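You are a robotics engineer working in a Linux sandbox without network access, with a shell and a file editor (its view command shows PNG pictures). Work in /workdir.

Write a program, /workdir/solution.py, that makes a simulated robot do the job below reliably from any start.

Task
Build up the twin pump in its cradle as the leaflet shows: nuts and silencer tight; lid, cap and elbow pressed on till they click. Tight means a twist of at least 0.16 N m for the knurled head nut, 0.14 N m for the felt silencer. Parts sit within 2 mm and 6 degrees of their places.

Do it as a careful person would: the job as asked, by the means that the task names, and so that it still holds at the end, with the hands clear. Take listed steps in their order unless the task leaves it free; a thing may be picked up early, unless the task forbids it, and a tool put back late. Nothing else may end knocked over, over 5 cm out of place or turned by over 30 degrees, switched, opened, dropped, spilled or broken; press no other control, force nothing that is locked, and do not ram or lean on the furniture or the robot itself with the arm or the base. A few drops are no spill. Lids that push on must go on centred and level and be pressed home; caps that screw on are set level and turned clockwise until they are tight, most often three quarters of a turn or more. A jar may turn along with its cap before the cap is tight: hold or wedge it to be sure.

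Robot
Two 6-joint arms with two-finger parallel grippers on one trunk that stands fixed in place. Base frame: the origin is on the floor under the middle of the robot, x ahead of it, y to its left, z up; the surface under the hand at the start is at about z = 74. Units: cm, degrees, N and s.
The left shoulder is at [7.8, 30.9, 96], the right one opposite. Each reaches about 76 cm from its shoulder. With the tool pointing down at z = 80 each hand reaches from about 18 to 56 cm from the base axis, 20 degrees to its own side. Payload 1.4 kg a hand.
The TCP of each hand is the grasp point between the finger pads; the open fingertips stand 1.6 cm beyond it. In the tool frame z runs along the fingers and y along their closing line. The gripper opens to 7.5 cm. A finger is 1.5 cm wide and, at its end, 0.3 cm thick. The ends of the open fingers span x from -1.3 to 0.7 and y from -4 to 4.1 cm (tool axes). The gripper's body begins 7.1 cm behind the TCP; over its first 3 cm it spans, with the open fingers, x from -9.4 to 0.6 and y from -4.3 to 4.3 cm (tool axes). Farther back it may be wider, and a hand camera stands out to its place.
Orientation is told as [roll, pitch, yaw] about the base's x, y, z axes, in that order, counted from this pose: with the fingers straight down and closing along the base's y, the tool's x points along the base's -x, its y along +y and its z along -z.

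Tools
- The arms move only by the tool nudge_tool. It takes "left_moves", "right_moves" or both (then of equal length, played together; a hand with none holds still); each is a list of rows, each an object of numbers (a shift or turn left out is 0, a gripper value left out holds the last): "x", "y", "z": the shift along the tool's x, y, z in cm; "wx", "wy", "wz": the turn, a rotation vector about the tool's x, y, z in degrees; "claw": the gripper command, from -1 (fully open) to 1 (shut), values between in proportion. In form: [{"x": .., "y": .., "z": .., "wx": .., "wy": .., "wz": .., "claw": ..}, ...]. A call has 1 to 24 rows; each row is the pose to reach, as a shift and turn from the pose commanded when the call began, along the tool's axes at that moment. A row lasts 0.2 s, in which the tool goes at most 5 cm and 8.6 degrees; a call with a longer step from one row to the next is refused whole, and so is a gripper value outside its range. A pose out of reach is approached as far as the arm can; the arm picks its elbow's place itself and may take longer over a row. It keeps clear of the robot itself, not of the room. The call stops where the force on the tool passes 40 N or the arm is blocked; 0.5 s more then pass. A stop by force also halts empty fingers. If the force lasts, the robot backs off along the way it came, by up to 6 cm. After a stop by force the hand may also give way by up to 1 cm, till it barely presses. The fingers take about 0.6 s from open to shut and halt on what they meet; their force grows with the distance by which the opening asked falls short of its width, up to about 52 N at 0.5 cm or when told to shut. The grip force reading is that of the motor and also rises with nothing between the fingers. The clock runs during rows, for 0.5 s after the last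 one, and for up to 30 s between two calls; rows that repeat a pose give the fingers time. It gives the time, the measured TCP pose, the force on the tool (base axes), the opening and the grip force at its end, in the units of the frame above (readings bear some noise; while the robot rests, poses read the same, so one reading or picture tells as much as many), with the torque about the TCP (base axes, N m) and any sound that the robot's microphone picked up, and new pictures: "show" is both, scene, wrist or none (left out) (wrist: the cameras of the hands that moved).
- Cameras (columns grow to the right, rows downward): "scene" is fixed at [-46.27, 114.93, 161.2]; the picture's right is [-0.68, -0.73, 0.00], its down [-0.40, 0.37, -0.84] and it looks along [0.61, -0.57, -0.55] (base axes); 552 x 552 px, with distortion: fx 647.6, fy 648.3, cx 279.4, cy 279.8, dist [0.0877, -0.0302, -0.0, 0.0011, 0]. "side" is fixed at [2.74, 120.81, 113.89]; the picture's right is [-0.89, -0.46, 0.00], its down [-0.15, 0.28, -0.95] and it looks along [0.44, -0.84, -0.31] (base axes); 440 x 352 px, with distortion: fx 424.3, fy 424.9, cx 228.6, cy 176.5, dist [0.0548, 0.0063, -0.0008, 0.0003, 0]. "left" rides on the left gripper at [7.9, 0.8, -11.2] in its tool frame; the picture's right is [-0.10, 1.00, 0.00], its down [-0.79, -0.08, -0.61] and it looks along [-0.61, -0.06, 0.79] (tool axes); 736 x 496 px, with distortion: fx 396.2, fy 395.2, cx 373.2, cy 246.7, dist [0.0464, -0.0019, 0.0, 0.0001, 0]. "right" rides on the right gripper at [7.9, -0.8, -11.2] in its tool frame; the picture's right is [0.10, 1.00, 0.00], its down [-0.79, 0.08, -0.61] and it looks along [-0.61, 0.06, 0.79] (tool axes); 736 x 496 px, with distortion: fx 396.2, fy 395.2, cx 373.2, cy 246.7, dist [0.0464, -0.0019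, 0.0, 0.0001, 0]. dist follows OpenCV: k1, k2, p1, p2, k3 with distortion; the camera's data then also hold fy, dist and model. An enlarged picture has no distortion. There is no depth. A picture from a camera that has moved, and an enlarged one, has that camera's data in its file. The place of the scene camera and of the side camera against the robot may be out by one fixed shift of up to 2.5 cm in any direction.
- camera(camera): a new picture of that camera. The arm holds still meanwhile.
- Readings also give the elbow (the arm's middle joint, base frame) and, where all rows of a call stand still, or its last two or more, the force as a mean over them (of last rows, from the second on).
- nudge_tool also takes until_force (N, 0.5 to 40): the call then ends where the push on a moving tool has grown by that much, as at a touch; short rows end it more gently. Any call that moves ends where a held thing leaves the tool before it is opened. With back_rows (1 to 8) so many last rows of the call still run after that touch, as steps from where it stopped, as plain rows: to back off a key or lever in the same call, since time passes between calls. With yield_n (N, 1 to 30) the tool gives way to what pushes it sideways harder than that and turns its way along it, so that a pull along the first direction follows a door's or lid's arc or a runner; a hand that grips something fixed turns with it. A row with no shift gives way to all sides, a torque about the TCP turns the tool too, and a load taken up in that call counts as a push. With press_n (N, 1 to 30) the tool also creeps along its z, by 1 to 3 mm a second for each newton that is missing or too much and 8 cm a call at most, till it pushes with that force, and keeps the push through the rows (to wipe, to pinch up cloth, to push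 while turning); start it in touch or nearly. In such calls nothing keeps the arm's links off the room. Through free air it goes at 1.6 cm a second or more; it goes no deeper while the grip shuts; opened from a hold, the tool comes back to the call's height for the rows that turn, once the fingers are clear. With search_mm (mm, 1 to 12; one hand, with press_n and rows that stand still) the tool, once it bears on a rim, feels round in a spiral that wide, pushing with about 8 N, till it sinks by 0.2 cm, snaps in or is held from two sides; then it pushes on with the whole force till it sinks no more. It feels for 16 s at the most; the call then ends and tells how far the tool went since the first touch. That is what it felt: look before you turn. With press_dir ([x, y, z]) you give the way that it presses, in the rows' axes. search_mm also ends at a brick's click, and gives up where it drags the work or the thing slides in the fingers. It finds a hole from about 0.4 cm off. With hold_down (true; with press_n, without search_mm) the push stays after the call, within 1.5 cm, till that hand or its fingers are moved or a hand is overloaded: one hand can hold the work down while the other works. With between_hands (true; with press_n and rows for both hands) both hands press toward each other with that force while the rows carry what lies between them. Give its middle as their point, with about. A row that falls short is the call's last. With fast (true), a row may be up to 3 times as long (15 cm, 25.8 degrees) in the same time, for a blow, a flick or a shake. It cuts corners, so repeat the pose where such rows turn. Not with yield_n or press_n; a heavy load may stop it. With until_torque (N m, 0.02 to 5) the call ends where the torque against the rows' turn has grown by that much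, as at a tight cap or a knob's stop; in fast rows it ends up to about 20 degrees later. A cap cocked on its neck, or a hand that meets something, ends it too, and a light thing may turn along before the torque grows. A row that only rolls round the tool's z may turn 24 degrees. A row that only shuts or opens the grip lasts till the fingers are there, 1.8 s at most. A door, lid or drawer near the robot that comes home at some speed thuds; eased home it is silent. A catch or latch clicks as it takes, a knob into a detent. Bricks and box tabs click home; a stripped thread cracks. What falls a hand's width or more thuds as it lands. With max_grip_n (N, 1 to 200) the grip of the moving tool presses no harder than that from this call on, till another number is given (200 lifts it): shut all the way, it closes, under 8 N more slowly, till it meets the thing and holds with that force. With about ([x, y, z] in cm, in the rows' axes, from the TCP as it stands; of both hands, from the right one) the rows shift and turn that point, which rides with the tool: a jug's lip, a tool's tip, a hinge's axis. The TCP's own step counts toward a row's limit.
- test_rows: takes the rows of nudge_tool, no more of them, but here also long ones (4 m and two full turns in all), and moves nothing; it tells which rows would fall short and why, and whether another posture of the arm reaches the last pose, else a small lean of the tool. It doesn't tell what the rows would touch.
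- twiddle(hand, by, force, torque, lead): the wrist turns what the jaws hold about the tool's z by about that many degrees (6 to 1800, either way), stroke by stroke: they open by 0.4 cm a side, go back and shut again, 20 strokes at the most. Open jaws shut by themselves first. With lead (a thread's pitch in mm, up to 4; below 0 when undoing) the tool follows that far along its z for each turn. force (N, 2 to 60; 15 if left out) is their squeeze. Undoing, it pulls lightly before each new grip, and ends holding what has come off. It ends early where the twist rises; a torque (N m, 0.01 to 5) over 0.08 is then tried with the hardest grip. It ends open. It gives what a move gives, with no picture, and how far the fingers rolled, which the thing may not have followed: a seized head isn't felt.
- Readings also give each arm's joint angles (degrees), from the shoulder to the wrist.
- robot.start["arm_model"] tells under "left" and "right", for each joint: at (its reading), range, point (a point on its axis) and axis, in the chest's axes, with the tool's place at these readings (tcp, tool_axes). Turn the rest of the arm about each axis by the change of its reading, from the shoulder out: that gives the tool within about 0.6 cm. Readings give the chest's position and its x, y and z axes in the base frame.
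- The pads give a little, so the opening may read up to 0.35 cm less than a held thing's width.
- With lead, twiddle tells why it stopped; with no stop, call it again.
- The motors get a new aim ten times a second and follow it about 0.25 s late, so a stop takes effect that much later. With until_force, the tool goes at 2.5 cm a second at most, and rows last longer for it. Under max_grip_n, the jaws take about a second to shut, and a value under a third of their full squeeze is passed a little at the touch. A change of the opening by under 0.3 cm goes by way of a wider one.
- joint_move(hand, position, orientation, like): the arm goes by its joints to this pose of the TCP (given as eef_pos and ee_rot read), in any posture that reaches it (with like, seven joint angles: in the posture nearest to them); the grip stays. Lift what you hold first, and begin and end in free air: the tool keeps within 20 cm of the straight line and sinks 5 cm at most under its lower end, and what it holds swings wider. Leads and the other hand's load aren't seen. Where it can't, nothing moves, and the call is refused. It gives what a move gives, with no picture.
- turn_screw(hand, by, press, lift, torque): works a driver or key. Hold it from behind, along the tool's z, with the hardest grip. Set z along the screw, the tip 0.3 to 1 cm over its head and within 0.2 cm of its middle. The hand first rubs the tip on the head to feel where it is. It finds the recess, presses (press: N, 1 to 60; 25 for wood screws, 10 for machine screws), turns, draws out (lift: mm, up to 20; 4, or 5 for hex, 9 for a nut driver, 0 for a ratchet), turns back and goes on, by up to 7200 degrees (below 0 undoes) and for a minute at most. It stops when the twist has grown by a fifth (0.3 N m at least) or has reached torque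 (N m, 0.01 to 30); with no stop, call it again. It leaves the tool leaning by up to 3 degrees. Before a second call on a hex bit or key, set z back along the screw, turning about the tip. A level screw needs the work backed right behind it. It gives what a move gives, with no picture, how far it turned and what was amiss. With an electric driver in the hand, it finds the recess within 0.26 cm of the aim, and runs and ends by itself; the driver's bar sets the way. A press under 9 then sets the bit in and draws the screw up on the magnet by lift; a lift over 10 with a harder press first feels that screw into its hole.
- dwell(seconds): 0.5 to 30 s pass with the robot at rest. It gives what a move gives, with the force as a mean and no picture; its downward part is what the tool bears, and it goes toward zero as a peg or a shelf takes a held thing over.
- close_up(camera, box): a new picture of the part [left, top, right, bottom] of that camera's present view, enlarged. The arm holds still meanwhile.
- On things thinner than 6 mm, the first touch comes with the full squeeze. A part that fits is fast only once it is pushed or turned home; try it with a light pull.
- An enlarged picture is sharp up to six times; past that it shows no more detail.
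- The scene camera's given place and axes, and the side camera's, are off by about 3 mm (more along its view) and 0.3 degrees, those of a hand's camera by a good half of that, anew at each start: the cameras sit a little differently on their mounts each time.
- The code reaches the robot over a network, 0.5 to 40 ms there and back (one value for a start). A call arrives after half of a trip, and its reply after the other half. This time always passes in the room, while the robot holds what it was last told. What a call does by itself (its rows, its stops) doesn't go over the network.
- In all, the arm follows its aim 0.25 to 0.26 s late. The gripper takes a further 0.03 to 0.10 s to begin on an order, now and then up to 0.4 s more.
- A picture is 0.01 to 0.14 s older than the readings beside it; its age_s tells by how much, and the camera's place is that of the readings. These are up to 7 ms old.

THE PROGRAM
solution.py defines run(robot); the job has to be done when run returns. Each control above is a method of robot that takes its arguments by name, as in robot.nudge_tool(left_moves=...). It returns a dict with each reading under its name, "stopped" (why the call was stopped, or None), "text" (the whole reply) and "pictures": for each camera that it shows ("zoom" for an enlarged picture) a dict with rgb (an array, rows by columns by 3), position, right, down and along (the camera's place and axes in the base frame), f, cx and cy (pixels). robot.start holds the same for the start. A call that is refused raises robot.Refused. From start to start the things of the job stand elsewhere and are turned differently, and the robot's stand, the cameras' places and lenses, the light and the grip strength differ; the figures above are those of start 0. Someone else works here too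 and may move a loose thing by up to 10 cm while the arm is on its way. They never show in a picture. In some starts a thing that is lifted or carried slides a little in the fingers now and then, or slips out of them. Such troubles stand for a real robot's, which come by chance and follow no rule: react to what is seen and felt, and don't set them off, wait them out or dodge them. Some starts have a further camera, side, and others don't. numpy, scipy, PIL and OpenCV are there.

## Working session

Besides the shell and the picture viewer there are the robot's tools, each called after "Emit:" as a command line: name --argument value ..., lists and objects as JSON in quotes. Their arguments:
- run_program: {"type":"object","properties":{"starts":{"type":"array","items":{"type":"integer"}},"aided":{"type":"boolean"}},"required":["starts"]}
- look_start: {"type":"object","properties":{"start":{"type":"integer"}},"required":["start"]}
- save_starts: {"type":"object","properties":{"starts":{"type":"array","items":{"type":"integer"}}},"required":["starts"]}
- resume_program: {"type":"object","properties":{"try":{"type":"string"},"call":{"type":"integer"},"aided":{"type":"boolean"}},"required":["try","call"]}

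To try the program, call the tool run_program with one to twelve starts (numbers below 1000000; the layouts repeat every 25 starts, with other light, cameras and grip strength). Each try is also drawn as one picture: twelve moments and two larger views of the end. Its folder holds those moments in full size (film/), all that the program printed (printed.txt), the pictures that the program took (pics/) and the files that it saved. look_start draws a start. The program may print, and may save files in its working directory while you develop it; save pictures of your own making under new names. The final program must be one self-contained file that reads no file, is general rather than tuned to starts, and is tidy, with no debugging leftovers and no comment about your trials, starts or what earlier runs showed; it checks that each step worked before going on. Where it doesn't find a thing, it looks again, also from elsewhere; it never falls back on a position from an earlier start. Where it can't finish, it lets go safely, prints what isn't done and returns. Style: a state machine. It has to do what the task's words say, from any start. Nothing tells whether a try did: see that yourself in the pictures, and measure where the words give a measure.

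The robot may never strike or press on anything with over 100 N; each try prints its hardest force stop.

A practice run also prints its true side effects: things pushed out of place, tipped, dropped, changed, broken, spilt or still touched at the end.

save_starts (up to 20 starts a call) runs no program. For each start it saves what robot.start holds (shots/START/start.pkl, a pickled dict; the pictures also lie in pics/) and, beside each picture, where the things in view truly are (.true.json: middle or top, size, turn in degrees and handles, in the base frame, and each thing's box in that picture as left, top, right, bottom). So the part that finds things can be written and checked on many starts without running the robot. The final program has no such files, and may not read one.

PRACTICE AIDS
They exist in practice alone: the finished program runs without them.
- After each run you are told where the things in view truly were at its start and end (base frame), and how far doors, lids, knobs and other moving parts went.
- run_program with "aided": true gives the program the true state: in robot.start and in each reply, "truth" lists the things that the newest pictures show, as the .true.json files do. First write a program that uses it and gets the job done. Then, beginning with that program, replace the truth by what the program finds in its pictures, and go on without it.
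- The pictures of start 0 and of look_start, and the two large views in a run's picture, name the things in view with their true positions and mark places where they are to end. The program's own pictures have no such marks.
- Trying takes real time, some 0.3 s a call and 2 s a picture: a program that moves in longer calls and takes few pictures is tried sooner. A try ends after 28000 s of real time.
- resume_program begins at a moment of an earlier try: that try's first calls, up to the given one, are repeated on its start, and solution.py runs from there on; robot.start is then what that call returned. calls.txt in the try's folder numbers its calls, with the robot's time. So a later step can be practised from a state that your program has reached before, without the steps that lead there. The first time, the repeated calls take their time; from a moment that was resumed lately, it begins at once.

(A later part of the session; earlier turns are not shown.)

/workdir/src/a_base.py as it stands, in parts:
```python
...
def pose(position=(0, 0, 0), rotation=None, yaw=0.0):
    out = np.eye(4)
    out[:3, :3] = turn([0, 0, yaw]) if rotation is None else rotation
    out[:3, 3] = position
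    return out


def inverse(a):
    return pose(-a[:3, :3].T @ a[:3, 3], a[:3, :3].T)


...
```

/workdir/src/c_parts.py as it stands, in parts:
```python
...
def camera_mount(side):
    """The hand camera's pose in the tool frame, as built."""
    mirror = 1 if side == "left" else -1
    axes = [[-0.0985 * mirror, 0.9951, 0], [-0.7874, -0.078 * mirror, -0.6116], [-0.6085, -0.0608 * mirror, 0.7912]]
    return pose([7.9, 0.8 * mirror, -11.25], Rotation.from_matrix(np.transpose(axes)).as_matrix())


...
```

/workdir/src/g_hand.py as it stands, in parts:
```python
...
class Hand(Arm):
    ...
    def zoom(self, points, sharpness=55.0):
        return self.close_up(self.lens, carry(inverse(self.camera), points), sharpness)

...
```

View /tmp/m.png

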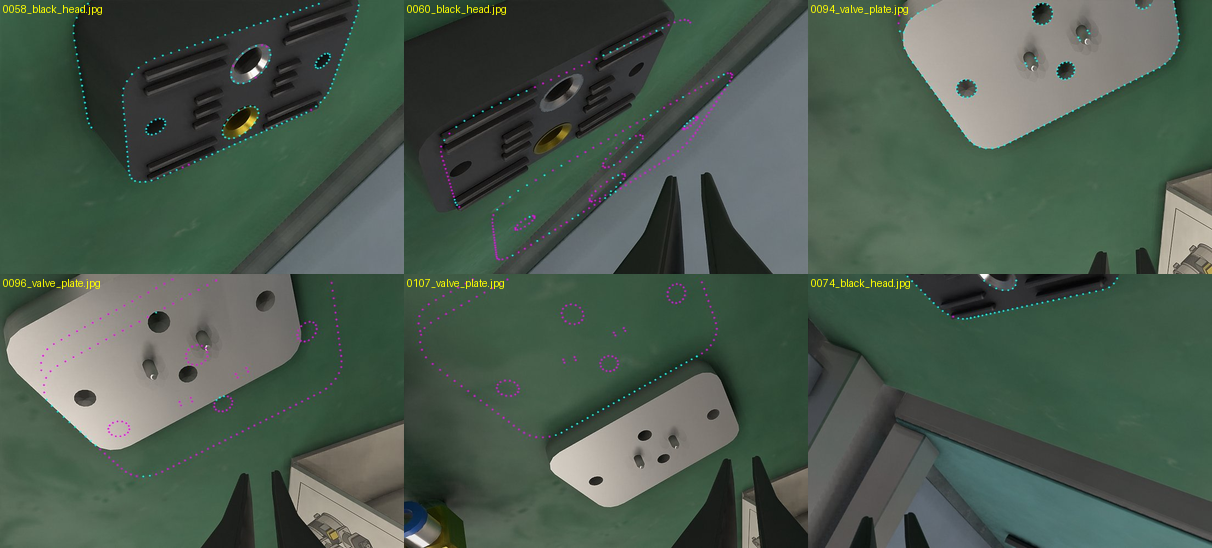

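```bash
cd /workdir && awk '/^#(57|59|61|93|95|97|98|99|101|102) /{c=$1" "$3 $4} /^#/ && !/^#(57|59|61|93|95|97|98|99|101|102) /{c=""} c&&/time_s|left_eef_pos|left_joint angles/{printf "%s ", $0; if($0~/joint/)print c}' runs/021_start3/texts.txt | cut -c1-200; sed -n 57,61p runs/021_start3/calls.txt | cut -c1-150; ./py - <<'E'
from load import *
M=camera_mount('left')
for f in sorted(glob.glob('runs/021_start3/pics/*zoom.json'))[:12]:
    j=json.load(open(f)); C=pose(j['position'],np.c_[j['right'],j['down'],j['along']]); print(f[-13:],(C@inverse(M))[:3,3],j.get('age_s'))
print(j.keys())
E
```

```text
time_s: 121.6 left_eef_pos: [68.26, 57.61, 85.71] left_joint angles: [-24.5, 60.9, 0.0, 60.4, 1.3, 76.3, -50.1] #57 {'left_moves':15}
time_s: 123.7 left_eef_pos: [72.01, 58.05, 78.5] left_joint angles: [-23.3, 84.5, 0.0, 28.3, 11.5, 77.2, -50.4] #59 {'left_moves':5}
time_s: 125.0 left_eef_pos: [72.44, 57.58, 78.17] left_joint angles: [-23.2, 83.8, 0.0, 31.8, 7.0, 75.7, -49.9] #61 {'left_moves':1}
time_s: 178.4 left_eef_pos: [64.33, 17.57, 84.13] left_joint angles: [10.8, 69.3, 0.0, 29.7, 61.0, 71.2, -81.5] #93 {'left_moves':6}
time_s: 180.4 left_eef_pos: [65.2, 15.94, 78.01] left_joint angles: [12.3, 81.9, 0.0, 18.1, 60.4, 71.7, -80.3] #95 {'left_moves':5}
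time_s: 181.6 left_eef_pos: [65.93, 15.33, 75.51] left_joint angles: [12.4, 83.8, 0.0, 20.4, 54.5, 70.6, -80.1] #97 {'left_moves':1}
time_s: 182.4 left_eef_pos: [66.1, 15.52, 76.43] left_joint angles: [12.4, 81.6, 0.0, 22.9, 53.5, 71.3, -80.1] #98 {'left_moves':1}
time_s: 183.2 left_eef_pos: [65.95, 15.61, 77.34] left_joint angles: [12.5, 81.9, 0.0, 20.1, 56.5, 71.7, -80.1] #99 {'left_moves':1}
time_s: 184.7 left_eef_pos: [65.98, 15.6, 76.47] left_joint angles: [12.5, 84.0, 0.0, 17.8, 56.8, 71.7, -80.1] #101 {'left_moves':1}
time_s: 185.4 left_eef_pos: [67.27, 15.28, 78.63] left_joint angles: [12.5, 83.3, 0.0, 15.7, 56.1, 71.7, -80.0] #102 {'left_moves':1}
57 121.6 s nudge_tool
58 121.6 s close_up
59 123.7 s nudge_tool
60 123.7 s close_up
61 125.0 s nudge_tool
075_zoom.json [68.31 57.71 85.82] 0.113
077_zoom.json [72.07 58.17 78.67] 0.084
086_zoom.json [57.73 59.78 83.83] 0.111
093_zoom.json [68.17 57.63 86.26] 0.085
096_zoom.json [71.81 58.24 79.41] 0.102
110_zoom.json [58.44 59.54 82.53] 0.096
117_zoom.json [64.31 17.68 84.15] 0.083
119_zoom.json [65.23 16.03 78.08] 0.105
131_zoom.json [68.13 22.12 80.73] 0.09
138_zoom.json [60.41 16.84 83.38] 0.095
dict_keys(['position', 'right', 'down', 'along', 'f', 'cx', 'cy', 'age_s'])
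```

```bash
cd /workdir && ls && wc -l src/*.py dev.py
```

```text
__pycache__
dev.py
devlib.py
kin.py
load.py
pics
protos.py
py
runs
scratch
shots
solution.py
src
start0
tools
   105 src/a_base.py
   409 src/b_vision.py
   173 src/c_parts.py
   169 src/c_parts_kinds.py
   368 src/d_arm.py
    83 src/e_route.py
   199 src/f_bench.py
   351 src/g_hand.py
   357 src/h_job.py
    79 dev.py
  2293 total
```

```bash
cd /workdir && cat src/a_base.py src/d_arm.py
```

```text
"""Builds up the twin pump in its cradle with a two-armed robot.

Lengths are in cm and angles in degrees. Poses are 4 x 4 matrices.
"""
import itertools

import cv2
import numpy as np
from scipy.sparse.csgraph import dijkstra
from scipy.spatial import ConvexHull
from scipy.spatial.transform import Rotation

cv2.setNumThreads(1)

TABLE = 74.0
BED = TABLE + 0.3
UP = np.array([0.0, 0.0, 1.0])
DOWNWARD = np.diag([-1.0, 1.0, -1.0])


# ---------------------------------------------------------------- geometry

def turn(vector):
    """Rotation matrix of a rotation vector."""
    return cv2.Rodrigues(np.radians(np.asarray(vector, float)))[0]


def turn_of(matrix):
    """Rotation vector of a rotation matrix."""
    return Rotation.from_matrix(matrix[:3, :3]).as_rotvec(degrees=True)


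def pose(position=(0, 0, 0), rotation=None, yaw=0.0):
    out = np.eye(4)
    out[:3, :3] = turn([0, 0, yaw]) if rotation is None else rotation
    out[:3, 3] = position
    return out


def inverse(a):
    return pose(-a[:3, :3].T @ a[:3, 3], a[:3, :3].T)


def carry(a, points):
    return np.asarray(points, float) @ a[:3, :3].T + a[:3, 3]


def shifted(a, shift):
    return pose(a[:3, 3] + shift, a[:3, :3])


def step(six):
    """Pose of a small step: three shifts and a rotation vector."""
    return pose(six[:3], turn(six[3:]))


def step_of(a):
    return np.r_[a[:3, 3], turn_of(a)]


def adjoint(a):
    """Maps a small step in the frame that `a` describes to one in its parent frame."""
    out = np.zeros((6, 6))
    out[:3, :3] = out[3:, 3:] = a[:3, :3]
    out[:3, 3:] = np.radians(np.cross(a[:3, 3], a[:3, :3].T).T)
    return out


def spread(shift, angle):
    """Covariance of a small step."""
    return np.diag(np.r_[np.broadcast_to(shift, 3), np.broadcast_to(angle, 3)].astype(float) ** 2)


def unit(v):
    return v / np.maximum(np.linalg.norm(v, axis=-1, keepdims=True), 1e-9)


def norm(v):
    return float(np.linalg.norm(v))


def wrap(angle, period=360.0):
    return (angle + period / 2) % period - period / 2


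def heading(v):
    return float(np.degrees(np.arctan2(v[1], v[0])))


def yaw_of(a):
    return heading([a[0, 0] + a[1, 1], a[1, 0] - a[0, 1]])


def tilt_of(a):
    return float(np.degrees(np.arccos(np.clip(a[2, 2], -1, 1))))


def level_dir(angle):
    return np.array([np.cos(np.radians(angle)), np.sin(np.radians(angle)), 0.0])


def leaning(yaw, tilt):
    """Rotation of a tool that points down, turned by `yaw`, with its tips swung forward by `tilt`."""
    return turn([0, 0, yaw]) @ turn([0, -tilt, 0]) @ DOWNWARD


# ---------------------------------------------------------------- the arms

class Chain:
    """The links of one arm. All methods take any number of postures at once."""

    UPPER, FORE, BEND, WRIST, HAND, ASIDE = 26.4, 25.23, 13.77, 7.39, 16.64, 4.39
    LOW = np.array([-148.0, -88.0, BEND + 4, -88.0, 2.0, -118.0])
    HIGH = np.array([173.0, 118.0, 175.0, 88.0, 178.0, 118.0])

    def __init__(self, side):
        self.sign = 1.0 if side == "right" else -1.0
        self.foot = np.array([6.0, -30.0 * self.sign, 96.0])

    def forward(self, joints):
        """The places and the axes of the joints, and the tool's pose."""
        swing, lift, elbow, nod, sway, roll = np.radians(np.moveaxis(np.asarray(joints, float), -1, 0))[..., None]
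        out = np.cos(swing) * [1, 0, 0] + np.sin(swing) * [0, self.sign, 0]
        across = np.cross(UP, out)

        def lean(angle):
            return np.sin(angle) * out + np.cos(angle) * UP
        pitch = lift + elbow + nod
        shoulder = self.foot + 2 * out
        middle = shoulder + self.UPPER * lean(lift)
        wrist = middle + self.FORE * lean(lift + elbow - np.radians(self.BEND))
        knuckle = wrist + self.WRIST * lean(pitch)
        z = lean(pitch) * np.sin(sway) + across * self.sign * np.cos(sway)
        flat = lean(pitch + np.pi / 2)
        x = flat * np.cos(roll) + np.cross(z, flat) * self.sign * np.sin(roll)
        tool = np.zeros(z.shape[:-1] + (4, 4))
        tool[..., :3, :] = np.stack([x, np.cross(z, x), z, knuckle + self.HAND * z + self.ASIDE * x], -1)
        tool[..., 3, 3] = 1
        places = np.stack([shoulder - 2 * out, shoulder, middle, wrist, knuckle, knuckle], -2)
        axes = np.stack([self.sign * np.cross(out, across), across, across, across, self.sign * flat, self.sign * z], -2)
        return places, axes, tool

    def tool(self, joints):
        return self.forward(joints)[2]

    def solve(self, tool):
        """The joint angles for a pose of the tool; out of reach, the elbow is straight."""
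        x, z = tool[..., :3, 0], tool[..., :3, 2]
        knuckle = tool[..., :3, 3] - self.HAND * z - self.ASIDE * x - self.foot
        out = unit(knuckle * [1, 1, 0])
        pitch = np.arctan2((z * out).sum(-1), z[..., 2]) % (2 * np.pi)
        sway = np.arcsin(np.clip((z * np.cross(UP, out)).sum(-1), -1, 1))
        far = (knuckle * out).sum(-1) - 2 - self.WRIST * np.sin(pitch)
        high = knuckle[..., 2] - self.WRIST * np.cos(pitch)
        fold = (far ** 2 + high ** 2 - self.UPPER ** 2 - self.FORE ** 2) / (2 * self.UPPER * self.FORE)
        fold = np.arccos(np.clip(fold, -1, 1))
        lift = np.arctan2(far, high) - np.arctan2(self.FORE * np.sin(fold), self.UPPER + self.FORE * np.cos(fold))
        elbow = fold + np.radians(self.BEND)
        flat = out * np.cos(pitch)[..., None] - UP * np.sin(pitch)[..., None]
        roll = np.arctan2((x * np.cross(z, flat)).sum(-1), (x * flat).sum(-1))
        return np.degrees(np.stack([self.sign * np.arctan2(out[..., 1], out[..., 0]), lift, elbow, pitch - lift - elbow,
                                    np.pi / 2 - self.sign * sway, self.sign * roll], -1))

    def slack(self, joints):
        """Degrees left to the nearest joint limit."""
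        return np.minimum(joints - self.LOW, self.HIGH - joints).min(-1)

    def rates(self, joints, point):
        """How a point that rides with the tool shifts and turns for each joint's degree, in base axes."""
        places, axes, _ = self.forward(joints)
        return np.r_[np.radians(np.cross(axes, point - places)).T, axes.T]

    def torques(self, joints):
        """The torque of the arm's weight on each joint, in N m."""
        places, axes, tool = self.forward(joints)
        hand = tool[..., :3, :] @ [-2, 0, -12, 1]
        masses = ((places[..., 1:3, :].mean(-2), 1.0, 2), (places[..., 2:4, :].mean(-2), 1.0, 3),
                  (places[..., 4, :], 0.6, 4), (hand, 0.7, 6))
        return sum((np.cross(where[..., None, :] - places, -0.098 * mass * UP) * axes).sum(-1) * (np.arange(6) < count)
                   for where, mass, count in masses)


class Gauge:
    """Kalman filter of how the true arms differ from their readings, and of where the pump stands.

    Per arm it holds the joints' zero errors and their give under load, a step of the arm's foot,
    a step of the tool, and a further step of the tool that holds only near the present posture.
    """

    ZERO, GIVE, FOOT, TOOL, LOCAL = (slice(6 * k, 6 * k + 6) for k in range(5))
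    PUMP = slice(60, 66)
    LOCAL_DOUBT = np.array([0.06, 0.06, 0.06, 0.2, 0.2, 0.2])

    def __init__(self):
        doubt = np.r_[[2.6] * 6, 0.01, 0.12, 0.25, 0.5, 0.5, 0.4, 0.15, 0.15, 0.15, 0.3, 0.6, 0.2,
                      0.08, 0.08, 0.12, 0.25, 0.25, 0.25, self.LOCAL_DOUBT]
        state = np.zeros(30)
        state[self.GIVE] = 0.0, 0.03, 0.1, 0.6, 1.0, 0.4
        self.state = np.r_[state, state, np.zeros(6)]
        self.doubt = np.diag(np.r_[doubt, doubt, np.full(6, 1e-3)] ** 2)
        self.pump_origin = None

    @property
    def pump(self):
        return self.pump_origin @ step(self.state[self.PUMP])

    def place_pump(self, where):
        self.pump_origin = where
        self.state[self.PUMP] = 0
        self.doubt[self.PUMP, :] = self.doubt[:, self.PUMP] = 0
        self.doubt[self.PUMP, self.PUMP] = spread([2, 2, 0.06], [0.1, 0.1, 4])

    def learn(self, rows, total, offset, left):
        """Takes in a result `offset` with covariance `left`, where `total` was its covariance beforehand."""
        gain = self.doubt @ rows.T @ np.linalg.inv(total)
        self.state += gain @ offset
        self.doubt -= gain @ (total - left) @ gain.T
        self.doubt = (self.doubt + self.doubt.T) / 2

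    def fade(self, first, keep):
        """Lets the local step of the arm whose states begin at `first` fade after a move."""
        local = np.arange(first + self.LOCAL.start, first + self.LOCAL.stop)
        self.state[local] *= keep
        self.doubt[local, :] *= keep
        self.doubt[:, local] *= keep
        self.doubt[local, local] += (1 - keep ** 2) * self.LOCAL_DOUBT ** 2


class Arm:
    """One arm: its readings, its true pose, and moves that allow for the friction in its joints."""

    OPEN = 7.5
    TIPS = np.array([0.0, 0.0, 1.5])
    FRICTION = np.array([0.22, 0.72, 0.52, 0.5, 0.5, 0.38])
    PLAY = np.array([0.15, 0.03, 0.0, 0.0, 0.08, 0.03])
    JERK = np.array([0.08, 0.14, 0.14, 0.14, 0.08, 0.12])
    STIFFNESS = np.radians([80, 80, 80, 40, 10, 10])
    SUBSETS = np.array(list(itertools.product((0.0, 1.0), repeat=6)))

    def __init__(self, robot, side, gauge):
        self.robot, self.side, self.gauge = robot, side, gauge
        self.chain = Chain(side)
        self.first = 0 if side == "left" else 30
        self.mount = camera_mount(side)
        self.friction, self.sag = self.FRICTION.copy(), np.zeros(6)
        self.joints, self.clicks = None, 0
        self.take(robot.start)
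        self.aim, self.astray = self.joints.copy(), True
        # The joints' errors are known to all but cancel at the fingertips.
        posture = np.array([0.0, 26.0, 94.0, 60.0, 90.0, 0.0])
        rows = self.sensitivity(posture)[:3]
        miss = step_of(inverse(self.true(posture)) @ shifted(self.chain.tool(posture), -0.4 * UP))[:3]
        total, noise = rows @ gauge.doubt @ rows.T, 0.3 ** 2 * np.eye(3)
        share = total @ np.linalg.inv(total + noise)
        gauge.learn(rows, total, share @ miss, share @ noise)

    # -- readings and true poses

    def take(self, reply):
        turned = Rotation.from_euler("xyz", reply[self.side + "_ee_rot"], degrees=True).as_matrix()
        joints = self.chain.solve(pose(reply[self.side + "_eef_pos"], turned @ DOWNWARD))
        if self.joints is not None:
            self.gauge.fade(self.first, 0.98 * np.exp(-norm(joints - self.joints) / 25))
        self.joints = joints
        self.width = float(reply[self.side + "_width"])
        self.force = np.array(reply[self.side + "_wrist_force"], float)
        self.reply = reply
        heard = reply.get("text", "").partition("heard:")[2]
        self.clicks += "snap" in heard or "click" in heard

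    def errors(self, part):
        return self.gauge.state[self.first:self.first + 30][part]

    def foot_step(self):
        foot = pose(self.chain.foot)
        return foot @ step(self.errors(Gauge.FOOT)) @ inverse(foot)

    def bend(self, joints):
        return self.errors(Gauge.ZERO) + self.errors(Gauge.GIVE) * self.chain.torques(joints)

    def true(self, joints):
        """The tool's true pose at these readings."""
        return self.foot_step() @ self.chain.tool(joints + self.bend(joints)) @ step(
            self.errors(Gauge.TOOL) + self.errors(Gauge.LOCAL))

    def joints_for(self, tool):
        """The readings at which the tool truly has this pose."""
        links = self.chain.solve(inverse(self.foot_step()) @ tool @ inverse(
            step(self.errors(Gauge.TOOL) + self.errors(Gauge.LOCAL))))
        return links - self.bend(links - self.errors(Gauge.ZERO))

    def slack(self, joints):
        return np.minimum(self.chain.slack(joints), (joints + self.bend(joints))[..., 2] - Chain.LOW[2])

    @property
    def links(self):
        """The readings less the play in the gears."""
        return self.joints - self.PLAY * np.clip((self.aim - self.joints) / 0.3, -1, 1)

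    @property
    def tool(self):
        return self.true(self.links)

    @property
    def camera(self):
        return self.tool @ self.mount

    def sensitivity(self, joints):
        """How the tool's true pose, as a step in its own frame, changes with the gauge's states."""
        tool = self.true(joints)
        rates = np.kron(np.eye(2), tool[:3, :3].T) @ self.chain.rates(joints + self.bend(joints), tool[:3, 3])
        rows = np.zeros((6, len(self.gauge.state)))
        rows[:, self.first:self.first + 30] = np.c_[
            rates, rates * self.chain.torques(joints), adjoint(inverse(tool) @ pose(self.chain.foot)), np.eye(6), np.eye(6)]
        return rows

    # -- moves

    def claw(self, width):
        return float(np.clip(1 - 2 * width / self.OPEN, -1, 1))

    def send(self, aims, width=None, **options):
        """Plays these joint aims as rows of one call."""
        back = inverse(self.chain.tool(self.aim))
        rows = [dict(zip(("x", "y", "z", "wx", "wy", "wz"), map(float, step_of(back @ tool))))
                for tool in self.chain.tool(np.array(aims))]
        if width is not None:
            rows = [dict(row, claw=self.claw(width)) for row in rows]
        self.take(self.robot.nudge_tool(**{self.side + "_moves": rows}, **options))
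        self.aim = np.array(aims[-1])
        if self.reply["stopped"]:
            self.aim = self.joints.copy()
        elif np.abs(self.aim - self.joints).max() > 14:
            self.aim, self.astray = self.joints.copy(), True
        return self.reply

    def leads(self, way):
        """How far the aims must run ahead for the joints to move this way against their friction."""
        return np.where(way == 0, self.aim - self.joints, self.sag + way * self.friction)

    def learn_leads(self, way):
        """Takes note of how far the joints lag after they have moved this way in free air."""
        miss = self.aim - self.joints - self.leads(way)
        usual = miss.clip(-0.4, 0.4)
        self.sag += 0.15 * usual + 0.7 * (miss - usual)
        self.friction = np.clip(self.friction + 0.06 * usual * way, 0.5 * self.FRICTION, 1.6 * self.FRICTION)

    def strain(self, force, point, joints):
        """How far the aims must lie beyond the joints for a point of the tool to push with this force."""
        rates = self.chain.rates(joints, carry(self.chain.tool(joints), point))
        return np.degrees(rates[:3].T @ force) / 100 / self.STIFFNESS

    def follow(self, path, pace=4.0, width=None, push=None, **options):
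        """Moves through these readings, gently at both ends, at `pace` cm a row at most. False if stopped.

        With `push`, the fingertips bear down with so many newtons all along.
        """
        path = np.r_[[self.joints], path]
        tools = self.chain.tool(path)
        shifts = np.linalg.norm(np.diff(tools[:, :3, 3], axis=0), axis=1)
        turns = Rotation.from_matrix(tools[:-1, :3, :3].transpose(0, 2, 1) @ tools[1:, :3, :3]).magnitude()
        run = np.r_[0, np.cumsum(np.maximum(shifts / pace, np.degrees(turns) / min(1.7 * pace + 1, 7.5)) + 1e-6)]
        count = int(np.ceil(run[-1] + 1.0))
        speeds = np.minimum(np.minimum(np.arange(count), np.arange(count)[::-1]) + 0.5, 1.0)
        marks = np.r_[0, np.cumsum(speeds)] * run[-1] / speeds.sum()
        stations = np.stack([np.interp(marks, run, column) for column in path.T], 1)
        aims, turning, change = [], stations[0], np.zeros(6)
        idle = self.aim - self.joints if push is None else self.sag
        for station in stations[1:]:
            moved = np.abs(station - turning) > 0.08
            change = np.where(moved, np.where((station - turning) * change > 0, change, 0) + station - turning, change)
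            turning = np.where(moved, station, turning)
            aims.append(station + np.where(change == 0, idle, self.leads(np.sign(change)))
                        + self.strain(-(push or 0) * UP, self.TIPS, station))
        aims = self.short_rows(aims)
        for first in range(0, len(aims), 24):
            if self.send(aims[first:first + 24], width, **options)["stopped"]:
                return False
        if push is None and run[-1] > 3:
            self.learn_leads(np.sign(change) * (np.abs(change) > 1))
        return True

    def short_rows(self, aims):
        """Splits rows that would be refused as too long."""
        rows, last = [], self.aim
        for aim in aims:
            move = step_of(inverse(self.chain.tool(last)) @ self.chain.tool(aim))
            count = int(max(norm(move[:3]) / 4.7, norm(move[3:]) / 8.2)) + 1
            rows += [last + (aim - last) * k / count for k in range(1, count + 1)]
            last = aim
        return rows

    def line(self, start, goal):
        """The readings along a straight move of the tool."""
        shift, turned = goal[:3, 3] - start[:3, 3], turn_of(goal[:3, :3] @ start[:3, :3].T)
        count = int(max(norm(shift) / 0.6, norm(turned) / 3)) + 1
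        return self.joints_for(np.array([pose(start[:3, 3] + shift * k / count, turn(turned * k / count) @ start[:3, :3])
                                         for k in range(1, count + 1)]))

    def glide(self, goal, pace=1.5, **options):
        """Moves the tool straight to a true pose."""
        return self.follow(self.line(self.tool, goal), pace, **options)

    def miss(self, goal, point):
        """What is left to go, in base axes, at a point of the tool."""
        tool = self.tool
        return np.r_[carry(goal, point) - carry(tool, point), turn_of(goal[:3, :3] @ tool[:3, :3].T)]

    def rates(self, point):
        return self.chain.rates(self.joints, carry(self.chain.tool(self.joints), point))

    def best_change(self, miss, point, scales):
        """The change of the joints that best removes the miss, sparing joints whose jerks would do more harm."""
        rates = self.rates(point) / scales[:, None]
        used = rates * self.SUBSETS[:, None, :]
        changes = np.linalg.solve(used.transpose(0, 2, 1) @ used + 0.02 * np.eye(6),
                                  (used.transpose(0, 2, 1) @ (miss / scales))[..., None])[..., 0]
        costs = ((changes @ rates.T - miss / scales) ** 2).sum(1) + self.SUBSETS @ ((self.JERK * rates) ** 2).sum(0)
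        return changes[np.argmin(costs[1:]) + 1]

    def creep(self, goal, point, scales):
        """One small move toward a true pose, in free air."""
        change = self.best_change(self.miss(goal, point), point, scales)
        before, way = self.joints, np.sign(change)
        aim = self.links + change + self.leads(way) + self.PLAY * way
        aim = np.where(way * (aim - self.aim) < np.abs(change) * 0.6, self.aim + 0.6 * change, aim)
        self.send(self.short_rows([np.where(way == 0, self.aim, aim)]))
        self.learn_leads(way * (way * (self.joints - before) > 0.25))

    def settle(self, goal, point=(0, 0, 0), across=0.06, along=0.12, angle=1.0, tries=8):
        """Brings a point of the tool to its place in free air, within these bounds. True if it got there."""
        scales = np.array([across, across, along, angle, angle, 0.7 * angle])
        for attempt in range(tries + 1):
            miss = self.miss(goal, point) / scales
            if max(norm(miss[:2]), abs(miss[2]), norm(miss[3:])) < 1 + 0.08 * attempt:
                return True
            if attempt < tries:
                self.creep(goal, point, scales)
        return False

    def bear(self, force, point):
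        """Makes a point of the tool push with this force, in base axes, from where it is."""
        aim = self.joints + self.sag + self.strain(force, point, self.joints)
        self.send(self.short_rows([(self.aim + aim) / 2, aim]))

    def relax(self):
        self.bear(np.zeros(3), self.TIPS)

    def grip(self, width, rows=1, **options):
        return self.send([self.aim] * rows, width, **options)

    def regain(self):
        """Makes the aim known again after the robot has moved it by itself. Needs free air."""
        aim = self.chain.tool(self.aim)
        angles = Rotation.from_matrix(aim[:3, :3] @ DOWNWARD).as_euler("xyz", degrees=True)
        self.take(self.robot.joint_move(hand=self.side, position=aim[:3, 3].tolist(), orientation=angles.tolist(),
                                        like=list(self.reply[self.side + "_joint angles"])))
        self.astray, self.sag = False, np.zeros(6)

    # -- pictures

    def picture(self):
        return View(self.robot.camera(camera=self.side)["pictures"][self.side])

    def close_up(self, lens, points, sharpness=55.0):
        """An enlarged picture of these points of the camera's frame, with at most so many pixels to the cm."""
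        pixels = lens.project(points).clip(0, lens.size - 1)
        least = lens.focal[0] / (sharpness * points[:, 2].mean())
        size = np.clip(max((np.ptp(pixels, axis=0) / lens.size).max() * 1.1, least), 0.17, 1) * lens.size
        corner = np.clip((pixels.min(0) + pixels.max(0) - size) / 2, 0, lens.size - size)
        box = [int(value) for value in np.r_[corner, corner + size]]
        return View(self.robot.close_up(camera=self.side, box=box)["pictures"]["zoom"])
```

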